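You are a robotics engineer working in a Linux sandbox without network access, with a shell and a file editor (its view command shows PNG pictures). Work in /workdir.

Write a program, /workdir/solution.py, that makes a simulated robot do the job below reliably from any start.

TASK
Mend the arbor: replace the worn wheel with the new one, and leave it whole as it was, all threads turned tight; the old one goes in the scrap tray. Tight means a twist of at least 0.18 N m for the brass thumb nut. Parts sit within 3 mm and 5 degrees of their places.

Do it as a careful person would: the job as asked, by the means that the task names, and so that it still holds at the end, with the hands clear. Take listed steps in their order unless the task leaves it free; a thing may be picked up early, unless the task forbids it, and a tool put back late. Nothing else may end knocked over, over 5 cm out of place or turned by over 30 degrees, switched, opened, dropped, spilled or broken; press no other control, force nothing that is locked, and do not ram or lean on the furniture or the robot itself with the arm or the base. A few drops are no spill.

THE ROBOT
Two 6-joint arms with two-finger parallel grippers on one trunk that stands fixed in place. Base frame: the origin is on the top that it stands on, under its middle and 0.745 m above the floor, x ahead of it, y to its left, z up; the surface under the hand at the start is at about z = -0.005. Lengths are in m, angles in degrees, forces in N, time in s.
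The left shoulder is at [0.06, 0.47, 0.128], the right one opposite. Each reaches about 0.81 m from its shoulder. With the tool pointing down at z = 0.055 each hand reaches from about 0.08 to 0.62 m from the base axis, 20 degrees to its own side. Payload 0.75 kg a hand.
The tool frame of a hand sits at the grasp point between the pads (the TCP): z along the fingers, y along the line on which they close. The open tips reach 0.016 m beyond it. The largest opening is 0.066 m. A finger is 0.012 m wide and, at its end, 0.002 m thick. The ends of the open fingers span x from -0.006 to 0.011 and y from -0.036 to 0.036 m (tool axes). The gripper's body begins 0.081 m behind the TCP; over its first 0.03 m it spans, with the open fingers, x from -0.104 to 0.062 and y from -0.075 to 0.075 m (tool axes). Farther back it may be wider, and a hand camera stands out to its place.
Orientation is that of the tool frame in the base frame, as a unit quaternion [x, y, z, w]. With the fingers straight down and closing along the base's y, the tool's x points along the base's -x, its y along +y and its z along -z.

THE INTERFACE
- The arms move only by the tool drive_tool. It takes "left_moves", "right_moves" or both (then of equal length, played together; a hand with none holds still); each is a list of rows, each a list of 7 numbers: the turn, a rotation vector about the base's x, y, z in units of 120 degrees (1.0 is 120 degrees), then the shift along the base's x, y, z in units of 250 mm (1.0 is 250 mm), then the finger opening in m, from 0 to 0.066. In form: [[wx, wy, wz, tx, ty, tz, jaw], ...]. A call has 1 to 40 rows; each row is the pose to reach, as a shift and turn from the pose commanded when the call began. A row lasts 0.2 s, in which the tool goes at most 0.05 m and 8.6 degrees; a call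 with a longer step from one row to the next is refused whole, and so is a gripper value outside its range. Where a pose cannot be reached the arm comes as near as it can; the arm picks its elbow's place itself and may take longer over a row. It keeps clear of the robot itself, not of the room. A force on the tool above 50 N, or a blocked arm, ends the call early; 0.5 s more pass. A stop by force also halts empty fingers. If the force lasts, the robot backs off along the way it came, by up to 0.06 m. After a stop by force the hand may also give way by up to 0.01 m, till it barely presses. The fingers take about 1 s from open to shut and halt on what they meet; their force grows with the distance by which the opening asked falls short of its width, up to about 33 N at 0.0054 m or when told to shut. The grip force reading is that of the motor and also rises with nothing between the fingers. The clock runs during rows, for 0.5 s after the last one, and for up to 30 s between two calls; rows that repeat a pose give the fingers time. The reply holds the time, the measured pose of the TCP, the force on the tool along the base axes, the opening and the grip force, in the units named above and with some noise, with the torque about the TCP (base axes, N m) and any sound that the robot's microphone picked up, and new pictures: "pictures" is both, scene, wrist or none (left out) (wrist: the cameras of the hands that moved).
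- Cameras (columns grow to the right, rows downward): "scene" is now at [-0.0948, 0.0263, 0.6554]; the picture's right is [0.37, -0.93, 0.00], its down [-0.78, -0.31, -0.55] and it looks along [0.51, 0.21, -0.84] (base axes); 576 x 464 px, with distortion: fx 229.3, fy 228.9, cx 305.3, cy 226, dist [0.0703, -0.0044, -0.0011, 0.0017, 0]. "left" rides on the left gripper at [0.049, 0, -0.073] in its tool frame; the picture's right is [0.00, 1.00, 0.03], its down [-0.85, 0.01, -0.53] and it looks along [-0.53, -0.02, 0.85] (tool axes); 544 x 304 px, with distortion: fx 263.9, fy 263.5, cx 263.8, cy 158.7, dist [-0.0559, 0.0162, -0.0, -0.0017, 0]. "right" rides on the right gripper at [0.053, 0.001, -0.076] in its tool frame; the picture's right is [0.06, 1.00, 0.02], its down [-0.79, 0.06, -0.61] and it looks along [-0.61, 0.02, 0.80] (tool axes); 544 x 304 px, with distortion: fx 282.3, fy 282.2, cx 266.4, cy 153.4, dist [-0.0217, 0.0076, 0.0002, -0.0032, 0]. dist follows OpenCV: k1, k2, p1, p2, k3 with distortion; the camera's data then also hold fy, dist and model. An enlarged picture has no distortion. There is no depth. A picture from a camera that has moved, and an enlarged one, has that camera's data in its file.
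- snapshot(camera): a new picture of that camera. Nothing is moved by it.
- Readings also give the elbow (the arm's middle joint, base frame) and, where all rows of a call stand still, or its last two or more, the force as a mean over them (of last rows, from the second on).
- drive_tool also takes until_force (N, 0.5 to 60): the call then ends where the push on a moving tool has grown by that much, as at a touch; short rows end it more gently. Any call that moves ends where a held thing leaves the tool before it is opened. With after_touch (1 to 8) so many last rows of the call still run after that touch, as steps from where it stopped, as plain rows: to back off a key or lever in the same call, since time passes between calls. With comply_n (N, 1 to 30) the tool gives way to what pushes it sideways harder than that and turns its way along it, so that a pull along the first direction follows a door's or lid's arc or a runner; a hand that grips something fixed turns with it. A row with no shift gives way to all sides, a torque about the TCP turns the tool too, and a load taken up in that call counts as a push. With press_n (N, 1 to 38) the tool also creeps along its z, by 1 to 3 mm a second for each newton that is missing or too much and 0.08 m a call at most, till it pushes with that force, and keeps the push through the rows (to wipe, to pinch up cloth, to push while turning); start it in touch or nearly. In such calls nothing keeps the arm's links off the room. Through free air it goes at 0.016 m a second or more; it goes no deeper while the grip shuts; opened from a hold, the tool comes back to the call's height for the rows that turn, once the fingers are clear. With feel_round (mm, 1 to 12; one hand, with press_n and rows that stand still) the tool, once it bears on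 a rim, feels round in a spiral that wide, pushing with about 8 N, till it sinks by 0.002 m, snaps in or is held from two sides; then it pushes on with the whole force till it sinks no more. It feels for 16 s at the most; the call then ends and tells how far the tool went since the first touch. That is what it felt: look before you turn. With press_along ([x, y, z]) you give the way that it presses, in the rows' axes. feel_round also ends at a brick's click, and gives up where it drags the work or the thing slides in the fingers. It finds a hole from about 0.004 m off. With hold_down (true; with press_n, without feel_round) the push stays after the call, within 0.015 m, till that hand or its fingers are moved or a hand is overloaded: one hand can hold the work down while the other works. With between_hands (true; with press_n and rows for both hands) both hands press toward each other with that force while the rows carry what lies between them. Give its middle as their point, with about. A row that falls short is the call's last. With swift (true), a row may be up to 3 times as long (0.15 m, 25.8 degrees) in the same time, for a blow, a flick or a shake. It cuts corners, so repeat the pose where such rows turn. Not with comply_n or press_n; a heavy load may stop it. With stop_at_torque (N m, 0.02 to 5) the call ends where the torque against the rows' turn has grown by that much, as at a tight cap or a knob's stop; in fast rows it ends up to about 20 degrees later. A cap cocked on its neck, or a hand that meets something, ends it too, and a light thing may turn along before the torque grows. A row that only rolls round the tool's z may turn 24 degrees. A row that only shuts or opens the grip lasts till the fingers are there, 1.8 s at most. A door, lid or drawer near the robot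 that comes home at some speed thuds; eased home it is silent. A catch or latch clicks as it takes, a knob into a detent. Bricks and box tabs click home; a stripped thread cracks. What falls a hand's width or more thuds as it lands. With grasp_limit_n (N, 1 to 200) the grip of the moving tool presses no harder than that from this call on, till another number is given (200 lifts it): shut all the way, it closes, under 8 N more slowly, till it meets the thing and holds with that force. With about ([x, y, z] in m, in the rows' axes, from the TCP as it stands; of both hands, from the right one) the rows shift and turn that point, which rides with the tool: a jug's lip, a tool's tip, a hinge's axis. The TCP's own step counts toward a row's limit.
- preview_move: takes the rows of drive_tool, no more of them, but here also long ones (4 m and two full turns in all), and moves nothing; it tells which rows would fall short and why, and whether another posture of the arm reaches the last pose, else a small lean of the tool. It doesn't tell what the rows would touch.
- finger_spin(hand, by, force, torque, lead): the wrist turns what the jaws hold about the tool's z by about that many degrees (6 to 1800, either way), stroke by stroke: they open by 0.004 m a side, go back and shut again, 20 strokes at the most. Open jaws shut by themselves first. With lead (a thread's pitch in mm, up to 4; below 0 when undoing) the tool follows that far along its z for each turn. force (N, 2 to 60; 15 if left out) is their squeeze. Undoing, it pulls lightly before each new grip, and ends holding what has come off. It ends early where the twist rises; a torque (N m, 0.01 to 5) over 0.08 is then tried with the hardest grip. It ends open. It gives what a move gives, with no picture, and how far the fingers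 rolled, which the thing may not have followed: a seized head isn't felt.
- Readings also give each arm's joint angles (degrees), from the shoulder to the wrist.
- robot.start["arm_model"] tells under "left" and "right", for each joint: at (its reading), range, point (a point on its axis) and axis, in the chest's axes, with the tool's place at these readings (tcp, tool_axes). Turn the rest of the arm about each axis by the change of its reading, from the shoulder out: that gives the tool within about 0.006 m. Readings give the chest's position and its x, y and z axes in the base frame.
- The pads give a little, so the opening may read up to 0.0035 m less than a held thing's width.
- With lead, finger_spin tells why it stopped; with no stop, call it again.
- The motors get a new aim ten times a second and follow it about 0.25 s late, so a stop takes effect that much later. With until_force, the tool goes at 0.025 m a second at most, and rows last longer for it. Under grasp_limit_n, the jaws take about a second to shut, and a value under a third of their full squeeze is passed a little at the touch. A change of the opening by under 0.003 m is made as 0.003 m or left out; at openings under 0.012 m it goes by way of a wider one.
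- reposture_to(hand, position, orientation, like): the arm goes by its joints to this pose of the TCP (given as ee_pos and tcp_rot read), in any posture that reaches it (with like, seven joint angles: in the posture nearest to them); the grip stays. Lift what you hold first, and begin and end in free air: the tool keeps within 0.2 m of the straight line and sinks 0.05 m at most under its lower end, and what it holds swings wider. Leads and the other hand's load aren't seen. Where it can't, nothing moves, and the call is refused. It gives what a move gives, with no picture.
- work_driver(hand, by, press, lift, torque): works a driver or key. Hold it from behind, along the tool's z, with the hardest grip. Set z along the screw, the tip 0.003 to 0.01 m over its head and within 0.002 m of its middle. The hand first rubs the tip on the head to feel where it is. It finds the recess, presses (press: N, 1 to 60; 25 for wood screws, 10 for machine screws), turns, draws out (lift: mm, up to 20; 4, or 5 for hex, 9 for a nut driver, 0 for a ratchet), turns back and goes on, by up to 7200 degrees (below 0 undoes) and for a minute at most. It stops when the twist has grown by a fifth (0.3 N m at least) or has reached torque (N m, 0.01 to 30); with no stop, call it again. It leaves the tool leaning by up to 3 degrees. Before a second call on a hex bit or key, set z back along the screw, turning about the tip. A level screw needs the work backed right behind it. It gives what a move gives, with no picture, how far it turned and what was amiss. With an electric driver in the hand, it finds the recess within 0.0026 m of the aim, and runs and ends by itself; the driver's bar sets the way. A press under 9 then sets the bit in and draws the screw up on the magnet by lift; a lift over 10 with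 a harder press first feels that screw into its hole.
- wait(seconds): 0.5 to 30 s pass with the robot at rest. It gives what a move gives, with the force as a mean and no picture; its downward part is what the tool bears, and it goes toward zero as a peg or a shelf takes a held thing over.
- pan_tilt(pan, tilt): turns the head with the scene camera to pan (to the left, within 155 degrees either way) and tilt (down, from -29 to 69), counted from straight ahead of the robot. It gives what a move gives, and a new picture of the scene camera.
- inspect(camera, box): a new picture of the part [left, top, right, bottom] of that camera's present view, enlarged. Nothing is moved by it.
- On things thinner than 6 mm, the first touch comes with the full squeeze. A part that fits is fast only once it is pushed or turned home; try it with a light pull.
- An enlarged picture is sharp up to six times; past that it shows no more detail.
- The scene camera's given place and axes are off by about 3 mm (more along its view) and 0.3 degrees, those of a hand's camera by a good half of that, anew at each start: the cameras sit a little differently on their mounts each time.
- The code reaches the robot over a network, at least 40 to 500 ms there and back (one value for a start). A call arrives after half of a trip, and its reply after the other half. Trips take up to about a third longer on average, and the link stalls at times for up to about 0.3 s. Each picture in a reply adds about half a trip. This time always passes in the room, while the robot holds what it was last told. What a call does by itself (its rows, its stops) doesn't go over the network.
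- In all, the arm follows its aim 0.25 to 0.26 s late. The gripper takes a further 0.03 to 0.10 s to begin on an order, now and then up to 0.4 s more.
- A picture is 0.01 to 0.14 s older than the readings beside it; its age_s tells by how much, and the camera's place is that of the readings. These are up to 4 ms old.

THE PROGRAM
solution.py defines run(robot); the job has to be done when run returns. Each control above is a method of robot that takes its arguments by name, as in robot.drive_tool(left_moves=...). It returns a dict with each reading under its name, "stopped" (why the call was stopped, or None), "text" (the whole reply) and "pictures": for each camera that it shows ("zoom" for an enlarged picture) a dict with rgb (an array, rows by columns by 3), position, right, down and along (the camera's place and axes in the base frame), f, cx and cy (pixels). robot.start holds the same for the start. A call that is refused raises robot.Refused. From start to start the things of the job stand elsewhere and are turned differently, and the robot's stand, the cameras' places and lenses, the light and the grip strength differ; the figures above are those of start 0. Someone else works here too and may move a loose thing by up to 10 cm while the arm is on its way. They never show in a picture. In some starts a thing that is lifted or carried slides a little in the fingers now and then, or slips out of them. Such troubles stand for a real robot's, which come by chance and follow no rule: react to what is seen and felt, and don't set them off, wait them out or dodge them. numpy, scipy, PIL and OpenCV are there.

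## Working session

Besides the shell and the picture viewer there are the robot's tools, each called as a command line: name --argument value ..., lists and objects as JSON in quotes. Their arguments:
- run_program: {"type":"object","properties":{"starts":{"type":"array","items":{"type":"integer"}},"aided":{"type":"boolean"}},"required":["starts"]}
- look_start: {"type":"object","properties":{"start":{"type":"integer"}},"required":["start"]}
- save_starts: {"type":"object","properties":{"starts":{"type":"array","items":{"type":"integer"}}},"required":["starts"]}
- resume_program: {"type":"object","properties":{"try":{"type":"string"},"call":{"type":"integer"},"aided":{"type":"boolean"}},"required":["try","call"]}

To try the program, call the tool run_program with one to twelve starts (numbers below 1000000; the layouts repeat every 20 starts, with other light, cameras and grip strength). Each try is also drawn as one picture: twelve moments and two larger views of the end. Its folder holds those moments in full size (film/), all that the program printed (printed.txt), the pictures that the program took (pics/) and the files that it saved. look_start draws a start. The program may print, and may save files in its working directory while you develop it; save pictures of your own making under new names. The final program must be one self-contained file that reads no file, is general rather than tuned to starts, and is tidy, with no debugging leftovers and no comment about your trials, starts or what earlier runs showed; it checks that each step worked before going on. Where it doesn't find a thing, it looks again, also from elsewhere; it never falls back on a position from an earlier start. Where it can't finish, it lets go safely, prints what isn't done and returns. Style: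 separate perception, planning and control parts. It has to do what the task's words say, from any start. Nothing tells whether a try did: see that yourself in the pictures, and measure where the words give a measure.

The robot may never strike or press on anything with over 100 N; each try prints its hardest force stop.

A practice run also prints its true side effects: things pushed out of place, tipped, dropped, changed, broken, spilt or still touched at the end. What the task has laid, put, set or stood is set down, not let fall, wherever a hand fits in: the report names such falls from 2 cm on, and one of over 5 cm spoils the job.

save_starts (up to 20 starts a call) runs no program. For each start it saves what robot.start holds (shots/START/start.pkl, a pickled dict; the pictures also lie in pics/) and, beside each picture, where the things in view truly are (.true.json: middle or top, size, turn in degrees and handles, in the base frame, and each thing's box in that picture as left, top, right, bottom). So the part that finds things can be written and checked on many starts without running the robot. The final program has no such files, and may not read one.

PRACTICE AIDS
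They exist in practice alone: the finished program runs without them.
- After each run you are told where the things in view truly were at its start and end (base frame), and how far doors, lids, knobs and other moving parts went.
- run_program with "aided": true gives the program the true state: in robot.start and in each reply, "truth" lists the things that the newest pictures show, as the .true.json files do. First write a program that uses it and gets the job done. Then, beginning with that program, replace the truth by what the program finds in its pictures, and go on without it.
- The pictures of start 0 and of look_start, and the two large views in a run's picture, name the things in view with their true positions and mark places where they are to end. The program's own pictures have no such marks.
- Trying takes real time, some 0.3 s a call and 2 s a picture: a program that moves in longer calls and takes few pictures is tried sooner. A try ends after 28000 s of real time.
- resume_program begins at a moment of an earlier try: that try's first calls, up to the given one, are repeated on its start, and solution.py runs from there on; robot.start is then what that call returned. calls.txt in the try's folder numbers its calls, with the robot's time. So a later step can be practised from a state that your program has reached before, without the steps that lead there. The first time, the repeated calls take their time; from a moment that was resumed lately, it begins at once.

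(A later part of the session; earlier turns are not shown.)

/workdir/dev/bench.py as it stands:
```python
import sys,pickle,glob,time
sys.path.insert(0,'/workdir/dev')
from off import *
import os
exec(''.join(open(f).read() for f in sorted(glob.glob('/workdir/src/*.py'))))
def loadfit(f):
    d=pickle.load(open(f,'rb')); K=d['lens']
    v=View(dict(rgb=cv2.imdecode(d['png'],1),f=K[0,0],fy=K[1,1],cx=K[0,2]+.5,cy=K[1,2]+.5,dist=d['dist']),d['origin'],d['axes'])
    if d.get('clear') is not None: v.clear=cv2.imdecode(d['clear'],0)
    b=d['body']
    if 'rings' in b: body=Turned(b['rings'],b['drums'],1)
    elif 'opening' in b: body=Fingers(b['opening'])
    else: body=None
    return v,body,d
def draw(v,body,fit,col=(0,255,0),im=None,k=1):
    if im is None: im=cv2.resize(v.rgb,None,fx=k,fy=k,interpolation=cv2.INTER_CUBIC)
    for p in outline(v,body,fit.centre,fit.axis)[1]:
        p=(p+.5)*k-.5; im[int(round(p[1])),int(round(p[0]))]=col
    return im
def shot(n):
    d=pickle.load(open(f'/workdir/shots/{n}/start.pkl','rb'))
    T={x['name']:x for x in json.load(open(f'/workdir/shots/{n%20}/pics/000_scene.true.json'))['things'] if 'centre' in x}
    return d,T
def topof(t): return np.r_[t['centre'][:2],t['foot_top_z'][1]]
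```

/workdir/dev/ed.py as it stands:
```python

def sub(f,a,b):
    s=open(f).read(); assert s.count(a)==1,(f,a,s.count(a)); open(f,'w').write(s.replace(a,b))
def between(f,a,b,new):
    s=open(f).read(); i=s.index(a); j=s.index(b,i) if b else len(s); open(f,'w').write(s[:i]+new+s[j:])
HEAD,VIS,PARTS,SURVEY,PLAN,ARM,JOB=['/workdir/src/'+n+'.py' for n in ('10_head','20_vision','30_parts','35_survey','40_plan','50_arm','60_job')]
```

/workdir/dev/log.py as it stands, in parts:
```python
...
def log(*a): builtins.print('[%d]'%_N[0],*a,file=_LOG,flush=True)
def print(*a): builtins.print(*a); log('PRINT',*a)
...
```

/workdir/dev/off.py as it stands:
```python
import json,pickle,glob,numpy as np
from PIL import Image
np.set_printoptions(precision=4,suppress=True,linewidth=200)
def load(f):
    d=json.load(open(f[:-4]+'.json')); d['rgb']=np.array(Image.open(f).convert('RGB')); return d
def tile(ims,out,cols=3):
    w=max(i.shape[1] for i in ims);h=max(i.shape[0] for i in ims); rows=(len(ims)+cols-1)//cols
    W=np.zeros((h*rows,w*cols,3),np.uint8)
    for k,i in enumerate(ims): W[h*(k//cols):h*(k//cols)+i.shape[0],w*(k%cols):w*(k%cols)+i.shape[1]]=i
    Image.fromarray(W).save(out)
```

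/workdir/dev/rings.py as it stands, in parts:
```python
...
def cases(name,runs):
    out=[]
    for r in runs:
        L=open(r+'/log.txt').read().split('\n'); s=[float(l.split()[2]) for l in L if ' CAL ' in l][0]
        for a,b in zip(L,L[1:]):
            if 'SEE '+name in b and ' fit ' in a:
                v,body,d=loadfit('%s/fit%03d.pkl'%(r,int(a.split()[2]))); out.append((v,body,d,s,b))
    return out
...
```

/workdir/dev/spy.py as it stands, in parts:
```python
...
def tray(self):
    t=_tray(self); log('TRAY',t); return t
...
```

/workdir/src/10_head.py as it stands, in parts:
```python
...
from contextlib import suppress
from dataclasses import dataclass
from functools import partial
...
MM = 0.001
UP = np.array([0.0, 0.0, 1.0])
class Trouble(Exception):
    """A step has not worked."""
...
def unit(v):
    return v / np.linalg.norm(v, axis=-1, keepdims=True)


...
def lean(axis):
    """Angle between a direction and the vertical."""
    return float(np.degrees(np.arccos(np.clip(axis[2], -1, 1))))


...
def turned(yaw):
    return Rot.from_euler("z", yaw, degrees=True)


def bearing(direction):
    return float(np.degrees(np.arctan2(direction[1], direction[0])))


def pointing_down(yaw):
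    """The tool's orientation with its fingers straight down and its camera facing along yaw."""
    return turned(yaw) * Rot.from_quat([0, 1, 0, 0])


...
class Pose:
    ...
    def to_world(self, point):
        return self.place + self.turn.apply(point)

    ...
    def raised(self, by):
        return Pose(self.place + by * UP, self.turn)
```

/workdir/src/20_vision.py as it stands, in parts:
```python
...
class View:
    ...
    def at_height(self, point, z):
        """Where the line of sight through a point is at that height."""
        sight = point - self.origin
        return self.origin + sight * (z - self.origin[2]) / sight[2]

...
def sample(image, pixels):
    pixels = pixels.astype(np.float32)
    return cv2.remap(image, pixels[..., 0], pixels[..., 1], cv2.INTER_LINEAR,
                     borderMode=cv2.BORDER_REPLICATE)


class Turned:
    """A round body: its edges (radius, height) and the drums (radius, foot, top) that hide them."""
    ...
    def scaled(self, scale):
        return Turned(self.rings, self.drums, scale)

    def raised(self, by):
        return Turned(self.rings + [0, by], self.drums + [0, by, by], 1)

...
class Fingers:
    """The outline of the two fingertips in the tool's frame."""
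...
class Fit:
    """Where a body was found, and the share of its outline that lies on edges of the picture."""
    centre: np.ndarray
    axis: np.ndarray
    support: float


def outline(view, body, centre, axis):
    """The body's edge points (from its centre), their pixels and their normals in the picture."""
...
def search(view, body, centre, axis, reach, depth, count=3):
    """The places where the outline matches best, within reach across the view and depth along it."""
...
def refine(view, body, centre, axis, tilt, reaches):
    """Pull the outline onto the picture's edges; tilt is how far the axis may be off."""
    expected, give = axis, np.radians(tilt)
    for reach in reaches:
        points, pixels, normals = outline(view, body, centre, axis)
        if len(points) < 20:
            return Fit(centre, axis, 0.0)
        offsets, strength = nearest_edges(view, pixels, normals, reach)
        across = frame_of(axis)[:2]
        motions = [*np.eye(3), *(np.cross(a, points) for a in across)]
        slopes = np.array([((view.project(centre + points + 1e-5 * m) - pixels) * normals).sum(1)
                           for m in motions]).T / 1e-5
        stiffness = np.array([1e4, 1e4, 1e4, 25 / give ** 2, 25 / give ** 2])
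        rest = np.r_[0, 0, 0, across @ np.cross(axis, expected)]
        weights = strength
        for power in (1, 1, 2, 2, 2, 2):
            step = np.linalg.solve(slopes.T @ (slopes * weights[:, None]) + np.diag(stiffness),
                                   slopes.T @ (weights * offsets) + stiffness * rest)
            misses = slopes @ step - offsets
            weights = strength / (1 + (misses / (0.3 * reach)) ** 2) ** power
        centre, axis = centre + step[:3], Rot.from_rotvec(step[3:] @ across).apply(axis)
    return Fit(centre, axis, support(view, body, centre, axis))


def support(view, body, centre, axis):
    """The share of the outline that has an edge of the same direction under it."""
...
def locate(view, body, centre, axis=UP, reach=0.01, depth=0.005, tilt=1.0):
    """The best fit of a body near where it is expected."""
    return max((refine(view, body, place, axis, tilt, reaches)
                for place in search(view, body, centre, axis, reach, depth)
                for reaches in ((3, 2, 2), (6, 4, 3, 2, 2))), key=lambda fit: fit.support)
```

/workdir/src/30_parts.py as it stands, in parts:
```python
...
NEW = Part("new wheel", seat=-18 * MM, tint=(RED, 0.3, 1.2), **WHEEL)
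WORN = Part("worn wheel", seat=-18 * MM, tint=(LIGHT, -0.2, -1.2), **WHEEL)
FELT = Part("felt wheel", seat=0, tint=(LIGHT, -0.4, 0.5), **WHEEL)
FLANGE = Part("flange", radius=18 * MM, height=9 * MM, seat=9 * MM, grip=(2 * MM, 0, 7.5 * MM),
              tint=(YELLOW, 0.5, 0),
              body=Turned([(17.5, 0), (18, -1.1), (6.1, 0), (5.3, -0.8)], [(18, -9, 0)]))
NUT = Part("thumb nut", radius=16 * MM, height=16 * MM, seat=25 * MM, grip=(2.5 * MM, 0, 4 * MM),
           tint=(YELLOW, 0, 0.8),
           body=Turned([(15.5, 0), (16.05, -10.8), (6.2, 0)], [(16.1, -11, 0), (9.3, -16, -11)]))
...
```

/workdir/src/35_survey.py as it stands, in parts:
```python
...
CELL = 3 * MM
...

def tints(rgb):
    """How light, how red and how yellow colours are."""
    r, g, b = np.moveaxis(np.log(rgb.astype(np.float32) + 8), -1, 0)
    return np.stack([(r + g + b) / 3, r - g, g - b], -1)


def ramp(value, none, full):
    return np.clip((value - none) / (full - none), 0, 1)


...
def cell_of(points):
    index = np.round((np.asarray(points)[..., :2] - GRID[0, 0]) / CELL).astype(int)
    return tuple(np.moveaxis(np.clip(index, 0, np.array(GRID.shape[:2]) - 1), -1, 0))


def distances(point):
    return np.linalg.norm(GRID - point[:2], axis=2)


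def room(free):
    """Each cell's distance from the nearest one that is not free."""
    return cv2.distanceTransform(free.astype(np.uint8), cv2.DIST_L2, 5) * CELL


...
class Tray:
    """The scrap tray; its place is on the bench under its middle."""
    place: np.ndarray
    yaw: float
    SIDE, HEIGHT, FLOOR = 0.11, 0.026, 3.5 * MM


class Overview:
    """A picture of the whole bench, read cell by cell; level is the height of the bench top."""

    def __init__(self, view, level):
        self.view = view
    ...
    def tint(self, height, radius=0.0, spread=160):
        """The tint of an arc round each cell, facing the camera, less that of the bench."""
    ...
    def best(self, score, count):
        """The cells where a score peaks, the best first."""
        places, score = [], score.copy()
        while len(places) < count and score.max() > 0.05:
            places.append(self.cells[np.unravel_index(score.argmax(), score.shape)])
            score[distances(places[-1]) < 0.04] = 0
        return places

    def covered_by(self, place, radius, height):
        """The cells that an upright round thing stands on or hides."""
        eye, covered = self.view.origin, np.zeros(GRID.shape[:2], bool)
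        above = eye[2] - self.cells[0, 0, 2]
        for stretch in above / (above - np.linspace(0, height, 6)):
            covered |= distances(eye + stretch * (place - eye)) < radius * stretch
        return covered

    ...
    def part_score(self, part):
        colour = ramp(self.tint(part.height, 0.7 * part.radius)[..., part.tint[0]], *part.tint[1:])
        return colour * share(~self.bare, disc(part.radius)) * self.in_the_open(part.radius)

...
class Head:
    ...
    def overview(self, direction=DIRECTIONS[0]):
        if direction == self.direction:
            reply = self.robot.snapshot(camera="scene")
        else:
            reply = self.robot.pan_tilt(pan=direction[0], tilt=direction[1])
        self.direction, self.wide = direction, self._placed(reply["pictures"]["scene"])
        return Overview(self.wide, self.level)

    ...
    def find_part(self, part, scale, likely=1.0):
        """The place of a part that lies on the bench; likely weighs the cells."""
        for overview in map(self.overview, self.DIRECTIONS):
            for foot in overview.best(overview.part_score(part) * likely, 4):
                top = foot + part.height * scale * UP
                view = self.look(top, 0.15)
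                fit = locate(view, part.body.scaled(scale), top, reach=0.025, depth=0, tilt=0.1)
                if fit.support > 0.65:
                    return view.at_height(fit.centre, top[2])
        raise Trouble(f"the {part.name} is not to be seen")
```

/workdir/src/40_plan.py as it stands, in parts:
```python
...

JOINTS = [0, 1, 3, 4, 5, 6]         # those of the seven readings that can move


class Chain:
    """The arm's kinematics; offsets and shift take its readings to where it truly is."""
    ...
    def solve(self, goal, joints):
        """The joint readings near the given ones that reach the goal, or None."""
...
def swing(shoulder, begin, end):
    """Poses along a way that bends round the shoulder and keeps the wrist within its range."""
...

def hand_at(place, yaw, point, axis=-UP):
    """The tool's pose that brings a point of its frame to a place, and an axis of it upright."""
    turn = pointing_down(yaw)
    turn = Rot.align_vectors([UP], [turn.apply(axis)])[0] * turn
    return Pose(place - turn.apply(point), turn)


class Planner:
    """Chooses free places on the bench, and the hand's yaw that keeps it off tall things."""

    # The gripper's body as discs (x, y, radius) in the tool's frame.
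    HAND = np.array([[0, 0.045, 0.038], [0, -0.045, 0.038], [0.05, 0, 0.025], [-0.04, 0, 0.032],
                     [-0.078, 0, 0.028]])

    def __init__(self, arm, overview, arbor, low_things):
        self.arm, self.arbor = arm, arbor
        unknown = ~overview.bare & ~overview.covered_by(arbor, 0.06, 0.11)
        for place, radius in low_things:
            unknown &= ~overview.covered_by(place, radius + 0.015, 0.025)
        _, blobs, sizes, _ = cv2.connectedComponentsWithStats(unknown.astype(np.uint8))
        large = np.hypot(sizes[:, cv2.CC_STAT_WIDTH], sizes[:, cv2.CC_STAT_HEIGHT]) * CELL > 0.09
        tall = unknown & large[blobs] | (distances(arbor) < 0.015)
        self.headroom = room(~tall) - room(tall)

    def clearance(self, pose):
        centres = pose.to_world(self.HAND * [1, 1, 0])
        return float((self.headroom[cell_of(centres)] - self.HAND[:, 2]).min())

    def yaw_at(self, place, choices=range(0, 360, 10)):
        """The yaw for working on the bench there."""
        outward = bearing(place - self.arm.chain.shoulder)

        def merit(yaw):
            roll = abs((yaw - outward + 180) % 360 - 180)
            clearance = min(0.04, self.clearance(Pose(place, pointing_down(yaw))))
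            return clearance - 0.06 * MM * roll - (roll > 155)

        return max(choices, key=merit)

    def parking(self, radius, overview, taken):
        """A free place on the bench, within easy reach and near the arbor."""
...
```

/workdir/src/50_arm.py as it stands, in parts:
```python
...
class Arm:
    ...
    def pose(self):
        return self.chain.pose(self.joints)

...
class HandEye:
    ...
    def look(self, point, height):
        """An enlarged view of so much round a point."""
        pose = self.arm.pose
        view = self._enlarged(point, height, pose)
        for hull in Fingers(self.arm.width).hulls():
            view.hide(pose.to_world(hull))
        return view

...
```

```bash
cd /workdir && cp backup/src_024/20_vision.py src/20_vision.py; cat > /tmp/t.py <<'EOF'
exec(open('/workdir/dev/rings.py').read())
np.set_printoptions(precision=2,suppress=True,linewidth=200)
runs=glob.glob('/workdir/runs/02[234]_*')
C=cases('thumb nut',runs)
R={True:[],False:[]}
for v,body,d,s,line in C:
    m=re.search(r'sup \S+ \(\[[^\]]*\], (\d+)',line)
    if not m: continue
    f=d['fit']; 
    R[int(m[1])>150].append([support(v,Turned(r,[]).scaled(s),f['centre'],f['axis']) for r in ([(9,5)],[(6.2,5)],[(9,5),(6.2,5)],[(6.2,0)])])
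for k in R:
    a=np.array(R[k]); a=np.c_[a,a[:,2]-a[:,3]]; print(k,len(a)); print(np.percentile(a,[0,2,50,98,100],axis=0))
EOF
python3 /tmp/t.py
cat > /tmp/t2.py <<'EOF'
exec(open('/workdir/dev/rings.py').read())
np.set_printoptions(precision=2,suppress=True,linewidth=200)
runs=glob.glob('/workdir/runs/02[01234]_*')
for part in NEW,WORN,FELT,FLANGE,NUT:
    out=[]
    for v,body,d,s,line in cases(part.name,runs):
        f=d['fit']
        if f['centre'][2]>0.03: continue
        px=outline(v,Turned([(0.7*part.radius*s,0)],[],1),f['centre'],f['axis'])[1]
        t=np.median(tints(sample(v.rgb,px[None])[0]),0); b=np.median(tints(v.rgb)[v.clear>0],0)
        out.append(np.r_[t,t-b])
    print(part.name,len(out)); print(np.percentile(out,[0,5,50,95,100],axis=0))
EOF
python3 /tmp/t2.py
```

```text
True 13
[[0.81 0.67 0.75 0.06 0.25]
 [0.81 0.67 0.75 0.07 0.28]
 [0.88 0.83 0.84 0.35 0.44]
 [0.99 0.94 0.94 0.53 0.8 ]
 [1.   0.94 0.95 0.54 0.81]]
False 671
[[ 0.    0.    0.    0.44 -1.  ]
 [ 0.    0.    0.01  0.58 -0.95]
 [ 0.12  0.06  0.1   0.88 -0.77]
 [ 0.29  0.23  0.24  1.   -0.43]
 [ 0.44  0.31  0.3   1.   -0.23]]
new wheel 64
[[ 3.52  0.99 -0.39 -1.    0.71 -0.67]
 [ 3.67  1.02 -0.27 -0.85  0.82 -0.62]
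 [ 3.88  1.14 -0.12 -0.64  0.93 -0.34]
 [ 4.17  1.3   0.09 -0.36  1.11 -0.18]
 [ 4.32  1.36  0.19 -0.23  1.16  0.07]]
worn wheel 39
[[ 3.1   0.   -0.13 -1.14 -0.17 -0.81]
 [ 3.29  0.04 -0.11 -1.04 -0.17 -0.78]
 [ 3.64  0.11  0.03 -0.67 -0.12 -0.51]
 [ 3.84  0.18  0.1  -0.48 -0.07 -0.14]
 [ 3.92  0.19  0.15 -0.47 -0.03 -0.12]]
felt wheel 96
[[ 4.51 -0.04 -0.03 -0.06 -0.24 -0.44]
 [ 4.73  0.01 -0.    0.22 -0.23 -0.32]
 [ 5.01  0.08  0.1   0.43 -0.12 -0.15]
 [ 5.31  0.15  0.17  0.65 -0.05  0.  ]
 [ 5.43  0.17  0.21  0.75 -0.02  0.01]]
flange 137
[[ 3.61 -0.05 -0.1  -0.81 -0.23 -0.45]
 [ 3.78  0.   -0.03 -0.71 -0.19 -0.35]
 [ 4.07  0.11  0.06 -0.35 -0.09 -0.16]
 [ 5.05  0.19  0.12  0.49 -0.01 -0.03]
 [ 5.57  0.23  0.16  0.97  0.02  0.02]]
thumb nut 123
[[ 3.22  0.1   0.74 -1.19  0.01  0.53]
 [ 3.32  0.18  0.8  -1.07  0.02  0.59]
 [ 4.07  0.31  1.03 -0.42  0.1   0.8 ]
 [ 4.74  0.4   1.45  0.14  0.18  1.18]
 [ 4.97  0.45  1.58  0.35  0.19  1.39]]
```

```bash
cd /workdir && cat > /tmp/t.py <<'EOF'
exec(open('/workdir/dev/bench.py').read())
np.set_printoptions(precision=0,suppress=True,linewidth=220)
d,T=shot(0); ch=Chain(d,'left'); print(ch.limits,ch.home)
for reach in (0.15,0.22,0.3,0.4,0.5,0.56):
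    row=[]
    for name,rv in (('up',[0,0,0]),('handle-in',[0,-38,0]),('handle-out',[0,38,0]),('side',[38,0,0]),('diag-in',[27,-27,0])):
        t=turned(-50)*Rot.from_rotvec(rv,degrees=True)*pointing_down(0)
        p=Pose(np.r_[(ch.shoulder+turned(-50).apply([reach,0,0]))[:2],0.015],t)
        j=ch.home; mx=0; t0=time.time()
        for s in swing(ch.shoulder,ch.pose(j),p.raised(0.145))+line(p.raised(0.145),p,0.02):
            n=ch.solve(s,j)
            if n is None: j=None; break
            mx=max(mx,abs(n-j).max()); j=n
        row.append('%s %s %d'%(name,None if j is None else j[3:],mx))
    print(reach,' | '.join(row),'%.3f'%(time.time()-t0))
EOF
python3 /tmp/t.py
```

```text
[[-175. -104.    2. -175. -105. -175.]
 [ 175.   70.  178.  175.  126.  175.]] [ 11. -19.  98.  -0. 102.  11.]
0.15 up [ 0. 45. -0.] 5 | handle-in None 6 | handle-out [-0. 73. -0.] 4 | side [-33.  61.  63.] 7 | diag-in [-51.  51.  95.] 12 0.009
0.22 up [ 0. 43. -0.] 4 | handle-in [-0. -6.  0.] 9 | handle-out [-0. 79. -0.] 3 | side [-38.  61.  56.] 6 | diag-in [-65.  42.  89.] 8 0.009
0.3 up [ 0. 46. -0.] 4 | handle-in [-0. -8. -0.] 7 | handle-out [-0. 88. -0.] 3 | side [-40.  63.  48.] 6 | diag-in [-69.  38.  81.] 6 0.007
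0.4 up [ 0. 54. -0.] 3 | handle-in [-0. -2. -0.] 6 | handle-out [ -0. 103.  -0.] 6 | side [-39.  68.  38.] 5 | diag-in [-64.  37.  67.] 5 0.008
0.5 up [ 0. 66. -0.] 4 | handle-in [ 0.  7. -0.] 4 | handle-out None 7 | side [-38.  77.  27.] 4 | diag-in [-53.  40.  51.] 4 0.009
0.56 up None 10 | handle-in [ 0. 14. -0.] 3 | handle-out None 9 | side [-37.  86.  18.] 16 | diag-in [-47.  44.  41.] 3 0.010
```

```bash
cd /workdir && cat > src/30_parts.py <<'EOF'


# ------------------------------------------------------------------------------------------------
# Perception: the parts of the arbor
# ------------------------------------------------------------------------------------------------

LIGHT, RED, YELLOW = range(3)


def tints(rgb):
    """How light, how red and how yellow colours are."""
    r, g, b = np.moveaxis(np.log(rgb.astype(np.float32) + 8), -1, 0)
    return np.stack([(r + g + b) / 3, r - g, g - b], -1)


@dataclass(frozen=True)
class Part:
    """A part of the stack. Its place is the middle of the rim by which it is held."""
    name: str
    radius: float
    top: float          # over its place
    foot: float         # under its place
    seat: float         # its place on the arbor
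    grip: tuple         # its place in the tool's frame when it is held well
    colour: tuple       # its tints from near by
    mark: tuple         # the tint that sets it off from the bench, and from how much to how much
    body: Turned

    def rests_at(self, axis):
        """How high its place is over what it lies on, with its axis that way."""
        return max(self.foot * axis[2], -self.top * axis[2]) + self.radius * np.hypot(*axis[:2])


WHEEL = dict(radius=28 * MM, top=9 * MM, foot=9 * MM, grip=(2 * MM, 0, 11.5 * MM),
             body=Turned([(27.8, 8.6), (28, -8), (5.6, 8.5)], [(28, -9, 9)]))
NEW = Part("new wheel", seat=-27 * MM, colour=(3.9, 1.1, -0.1), mark=(RED, 0.3, 1.2), **WHEEL)
WORN = Part("worn wheel", seat=-27 * MM, colour=(3.6, 0.1, 0), mark=(LIGHT, -0.2, -1.2), **WHEEL)
FELT = Part("felt wheel", seat=-9 * MM, colour=(4.9, 0.1, 0.1), mark=(LIGHT, -0.4, 0.5), **WHEEL)
FLANGE = Part("flange", radius=18 * MM, top=4.5 * MM, foot=4.5 * MM, seat=4.5 * MM,
              grip=(2 * MM, 0, 12 * MM), colour=(4.1, 0.1, 0), mark=(YELLOW, 0.5, 0),
              body=Turned([(17.5, 4.5), (18, 3.4), (6.1, 4.5), (5.3, 3.7)], [(18, -4.5, 4.5)]))
NUT = Part("thumb nut", radius=16 * MM, top=5.5 * MM, foot=10.5 * MM, seat=19.5 * MM,
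           grip=(2.5 * MM, 0, 9.5 * MM), colour=(4.1, 0.3, 1), mark=(YELLOW, 0, 0.8),
           body=Turned([(15.5, 5.5), (16.05, -5.3), (6.2, 5.5)], [(16.1, -5.5, 5.5)]))
PARTS = NEW, WORN, FELT, FLANGE, NUT
COLLAR = Turned([(9, 10.5)], [])        # of the thumb nut, when its underside is seen

# Heights over the top of the felt wheel, which is the arbor's place.
BENCH, SHAFT_END, NUT_OFF = -93 * MM, 27.5 * MM, 30 * MM
STACK = Turned([(27.8, -0.4), (28, -16.5), (27.95, -33.9)],
               [(28, -36, 0), (18, 0, 9), (16.3, 13, 29)])
STAND = Turned([], [(50, -93, -87), (22, -87, -36), (5, -36, 27.5)])
SHAFT = Turned([], [(5, -70, 0)])
SHAFT_FACE = Turned([(4.15, 0)], [])
NOTHING = Turned([], [])

EVERY_WAY = [UP] + [Rot.from_euler("yz", (tilt, yaw), degrees=True).apply(UP)
                    for tilt, step in ((20, 60), (45, 40), (88, 20)) for yaw in range(0, 360, step)]


def has_colour_of(part, view, fit):
    """Whether the face that was found is more like that part's than like another of its size."""
    pixels = outline(view, Turned([(0.7 * part.radius, part.top)], [], 1), fit.centre, fit.axis)[1]
    colour = np.median(tints(sample(view.rgb, pixels[None])[0]), axis=0)
    alike = [other for other in PARTS if abs(other.radius - part.radius) < 5 * MM]
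    return min(alike, key=lambda other: np.linalg.norm(colour - other.colour)) is part


def recognise(view, part, scale, place, axes, hidden_by=NOTHING, **doubts):
    """How a part lies near a place, tried with each of the axes."""
    body, toward = (part.body + hidden_by).scaled(scale), unit(view.origin - place)
    fits = [locate(view, body, place, axis * np.sign(axis @ toward), **doubts)
            for axis in axes if abs(axis @ toward) > 0.15]
    fit = max(fits, key=lambda fit: fit.support, default=Fit(place))
    if fit.support < 0.62:
        raise Trouble(f"the {part.name} is not where it should be")
    if part is NUT:
        reverse = support(view, COLLAR.scaled(scale), fit.centre, fit.axis) > 0.6
    else:
        reverse = fit.axis @ axes[0] < 0
    return Fit(fit.centre, -fit.axis if reverse else fit.axis, fit.support)
EOF
cat > /tmp/e.py <<'EOF'
exec(open('/workdir/dev/ed.py').read())
sub(VIS,'''    axis: np.ndarray
    support: float
''','''    axis: np.ndarray = field(default_factory=UP.copy)
    support: float = 0.0
''')
sub(VIS,"            return Fit(centre, axis, 0.0)","            return Fit(centre, axis)")
s=open(VIS).read().rstrip('\n')+'\n'; open(VIS,'w').write(s)
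sub(HEAD,"import dataclass","import dataclass, field")
sub(HEAD,'''        return Pose(self.place + by * UP, self.turn)
''','''        return Pose(self.place + by * UP, self.turn)

    def bringing(self, point, place):
        """The same orientation, with a point of its frame at that place."""
        return Pose(place - self.turn.apply(point), self.turn)
''')
between(SURVEY,"def tints(rgb):","def ramp(","")
sub(SURVEY,'''        colour = ramp(self.tint(part.height, 0.7 * part.radius)[..., part.tint[0]], *part.tint[1:])
''','''        tint, none, full = part.mark
        colour = ramp(self.tint(part.foot + part.top, 0.7 * part.radius)[..., tint], none, full)
''')
between(SURVEY,"            for foot in overview.best(overview.part_score(part) * likely, 4):","        raise Trouble(f\"the {part.name} is not to be seen\")",'''            for cell in overview.best(overview.part_score(part) * likely, 4):
                place = cell + part.foot * scale * UP
                view = self.look(place, 0.15)
                fit = locate(view, part.body.scaled(scale), place, reach=0.025, depth=0, tilt=0.1)
                if fit.support > 0.65:
                    return view.at_height(fit.centre, place[2])
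''')
between(PLAN,"def hand_at(",None,'''def hand_at(place, yaw, point, axis=-UP):
    """The tool's pose that brings a point of its frame to a place, and an axis of it upright."""
    turn = pointing_down(yaw)
    righting = Rot.align_vectors([UP], [turn.apply(axis)])[0].as_rotvec(degrees=True)
    righting /= max(1, np.linalg.norm(righting) / MOST_LEAN)
    return Pose(place, Rot.from_rotvec(righting, degrees=True) * turn).bringing(point, place)


def gripping(pose, part, fit, scale):
    """The pose of that orientation in which a part is held, the tips just off what it lies on."""
    pose = pose.bringing(part.grip, fit.centre)
    tips = pose.to_world(Fingers.CORNERS[1:3])[:, 2].min()
    return pose.raised(max(0, fit.centre[2] - part.rests_at(fit.axis) * scale - tips))


def obstacles(arbor, scale, parts, tray):
    """The stand, the parts and the tray's rim as upright posts: rows of x, y, top and radius."""
    posts = [(arbor + top * UP, radius) for radius, _, top in STAND.scaled(scale).drums]
    posts += [(fit.centre + part.top * UP, part.radius * scale) for part, fit in parts.items()]
    posts += [(point, 4 * MM) for point in tray.rim()]
    return np.array([(*top, radius) for top, radius in posts])


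class Planner:
    """Chooses free places on the bench, and poses in which the hand keeps off other things."""

    # The gripper's body and one of its fingers, as discs (x, y, z, radius) in the tool's frame.
    BODY = MM * np.array([[0, 45, -81, 38], [0, -45, -81, 38], [50, 0, -70, 25], [-40, 0, -81, 32],
                          [-78, 0, -81, 28], [0, 0, -160, 50]])
    FINGER = MM * np.array([[3, 0, 16, 4], [1, 2, 0, 8], [-2, 12, -44, 18]])

    def __init__(self, arm, overview, arbor, low_things):
        self.arm, self.arbor = arm, arbor
        unknown = ~overview.bare & ~overview.covered_by(arbor, 0.06, 0.11)
        for place, radius in low_things:
            unknown &= ~overview.covered_by(place, radius + 0.015, 0.025)
        _, blobs, sizes, _ = cv2.connectedComponentsWithStats(unknown.astype(np.uint8))
        large = np.hypot(sizes[:, cv2.CC_STAT_WIDTH], sizes[:, cv2.CC_STAT_HEIGHT]) * CELL > 0.09
        tall = unknown & large[blobs]
        self.headroom = room(~tall) - room(tall)

    def gaps(self, pose, posts):
        """How far each disc of the hand is from the posts and from tall things."""
        finger = self.FINGER + [0, self.arm.jaw / 2, 0, 0]
        discs = np.vstack([self.BODY, finger, finger * [1, -1, 1, 1]])
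        centres, radii = pose.to_world(discs[:, :3]), discs[:, 3:]
        beside = np.linalg.norm(centres[:, None, :2] - posts[:, :2], axis=2) - radii - posts[:, 3]
        over = centres[:, 2:] - radii * np.hypot(*pose.turn.apply(UP)[:2]) - posts[:, 2]
        return np.minimum(np.maximum(beside, over).min(axis=1),
                          np.maximum(self.headroom[cell_of(centres)] - radii[:, 0], 0) / 2)

    def reaches(self, pose):
        """Whether the arm gets there from above, with its wrist bent all the way."""
        chain, above = self.arm.chain, pose.raised(0.14)
        joints = chain.home
        for step in *swing(chain.shoulder, chain.pose(joints), above), pose:
            joints = chain.solve(step, joints)
            if joints is None or joints[4] < 20:
                return False
        return True

    def choose(self, poses, posts, fault=lambda pose: 0):
        """The pose within reach that is best clear of things and easiest on the wrist."""
        def cost(pose):
            heading = bearing(pose.turn.apply([-1, 0, 0]))
            roll = (heading - bearing(pose.place - self.arm.chain.shoulder) + 180) % 360 - 180
            backed_off = Pose(pose.to_world([0, 0, -0.08]), pose.turn)
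            gaps = np.minimum(self.gaps(pose, posts), self.gaps(backed_off, posts))
            return 40 * np.exp(-gaps / 0.008).sum() + 0.06 * abs(roll) + fault(pose)

        for pose in sorted(poses, key=cost):
            if self.reaches(pose):
                return pose
        raise Trouble("a place is out of the arm's reach")

    def grasp(self, part, fit, posts):
        """A pose with the fingers across the part's rim and the camera facing it."""
        def fault(pose):
            axis = pose.turn.inv().apply(fit.axis)
            return 2 * lean(-axis) + 400 * abs(axis[1]) + 100 * (abs(axis @ TO_CAMERA) < 0.3)

        return self.choose([hand_at(fit.centre, bearing(fit.axis) + yaw, part.grip, (slope, 0, -1))
                            for yaw in range(0, 360, 10) for slope in (0, -0.35, 0.35, -0.8, 0.8)],
                           posts, fault)

    def release(self, place, hold, posts):
        """A pose that lays the held part there as flat as can be."""
        return self.choose([hand_at(place, yaw, hold.centre, hold.axis)
                            for yaw in range(0, 360, 10)], posts)

    def parking(self, radius, overview, taken):
        """A free place on the bench, within easy reach and near the arbor."""
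        reach, from_arbor = distances(self.arm.chain.shoulder), distances(self.arbor)
        spare = np.min([room(overview.bare) - radius - 0.03, self.headroom - 0.1,
                        from_arbor - 0.115, reach - 0.22, 0.51 - reach,
                        *(distances(place) - radius - 0.065 for place in taken)], axis=0)
        merit = np.minimum(spare, 0) - 0.05 * from_arbor
        cell = np.unravel_index(merit.argmax(), merit.shape)
        if spare[cell] < -0.025:
            raise Trouble("there is no free place on the bench")
        return overview.cells[cell]
''')
sub(PLAN,'''those of the seven readings that can move
''','''those of the seven readings that can move
MOST_LEAN = 38                      # of the tool, with its tips on the bench and its body off it
TO_CAMERA = np.array([0.48, 0, -0.88])      # from a held part, in the tool's frame
''')
sub(SURVEY,'''    SIDE, HEIGHT, FLOOR = 0.11, 0.026, 3.5 * MM
''','''    SIDE, HEIGHT, FLOOR = 0.11, 0.026, 3.5 * MM

    def rim(self):
        """Points along the top of its walls."""
        wall = [(self.SIDE / 2, self.SIDE * t, self.HEIGHT) for t in np.arange(-0.5, 0.5, 0.1)]
        return self.place + np.vstack([turned(self.yaw + 90 * k).apply(wall) for k in range(4)])
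''')
EOF
python3 /tmp/e.py; python3 -c "import scipy,sys;print(scipy.__version__,sys.version)"; ls dev; cat dev/off.py | head -30
```

```text
1.16.1 3.13.15 (main, Aug  5 2026, 12:25:43) [GCC 15.3.0]
base0.py
bench.py
drop.py
e1.py
e2.py
e3.py
e4.py
e5.py
e6.py
e7.py
e8.py
e9.py
ed.py
kin0.py
log.py
nutx.py
off.py
rings.py
setup.py
slides.py
spy.py
t1.py
t2.pkl
t2.py
t3.py
tight.py
util0.py
vis0.py
import json,pickle,glob,numpy as np
from PIL import Image
np.set_printoptions(precision=4,suppress=True,linewidth=200)
def load(f):
    d=json.load(open(f[:-4]+'.json')); d['rgb']=np.array(Image.open(f).convert('RGB')); return d
def tile(ims,out,cols=3):
    w=max(i.shape[1] for i in ims);h=max(i.shape[0] for i in ims); rows=(len(ims)+cols-1)//cols
    W=np.zeros((h*rows,w*cols,3),np.uint8)
    for k,i in enumerate(ims): W[h*(k//cols):h*(k//cols)+i.shape[0],w*(k%cols):w*(k%cols)+i.shape[1]]=i
    Image.fromarray(W).save(out)
```

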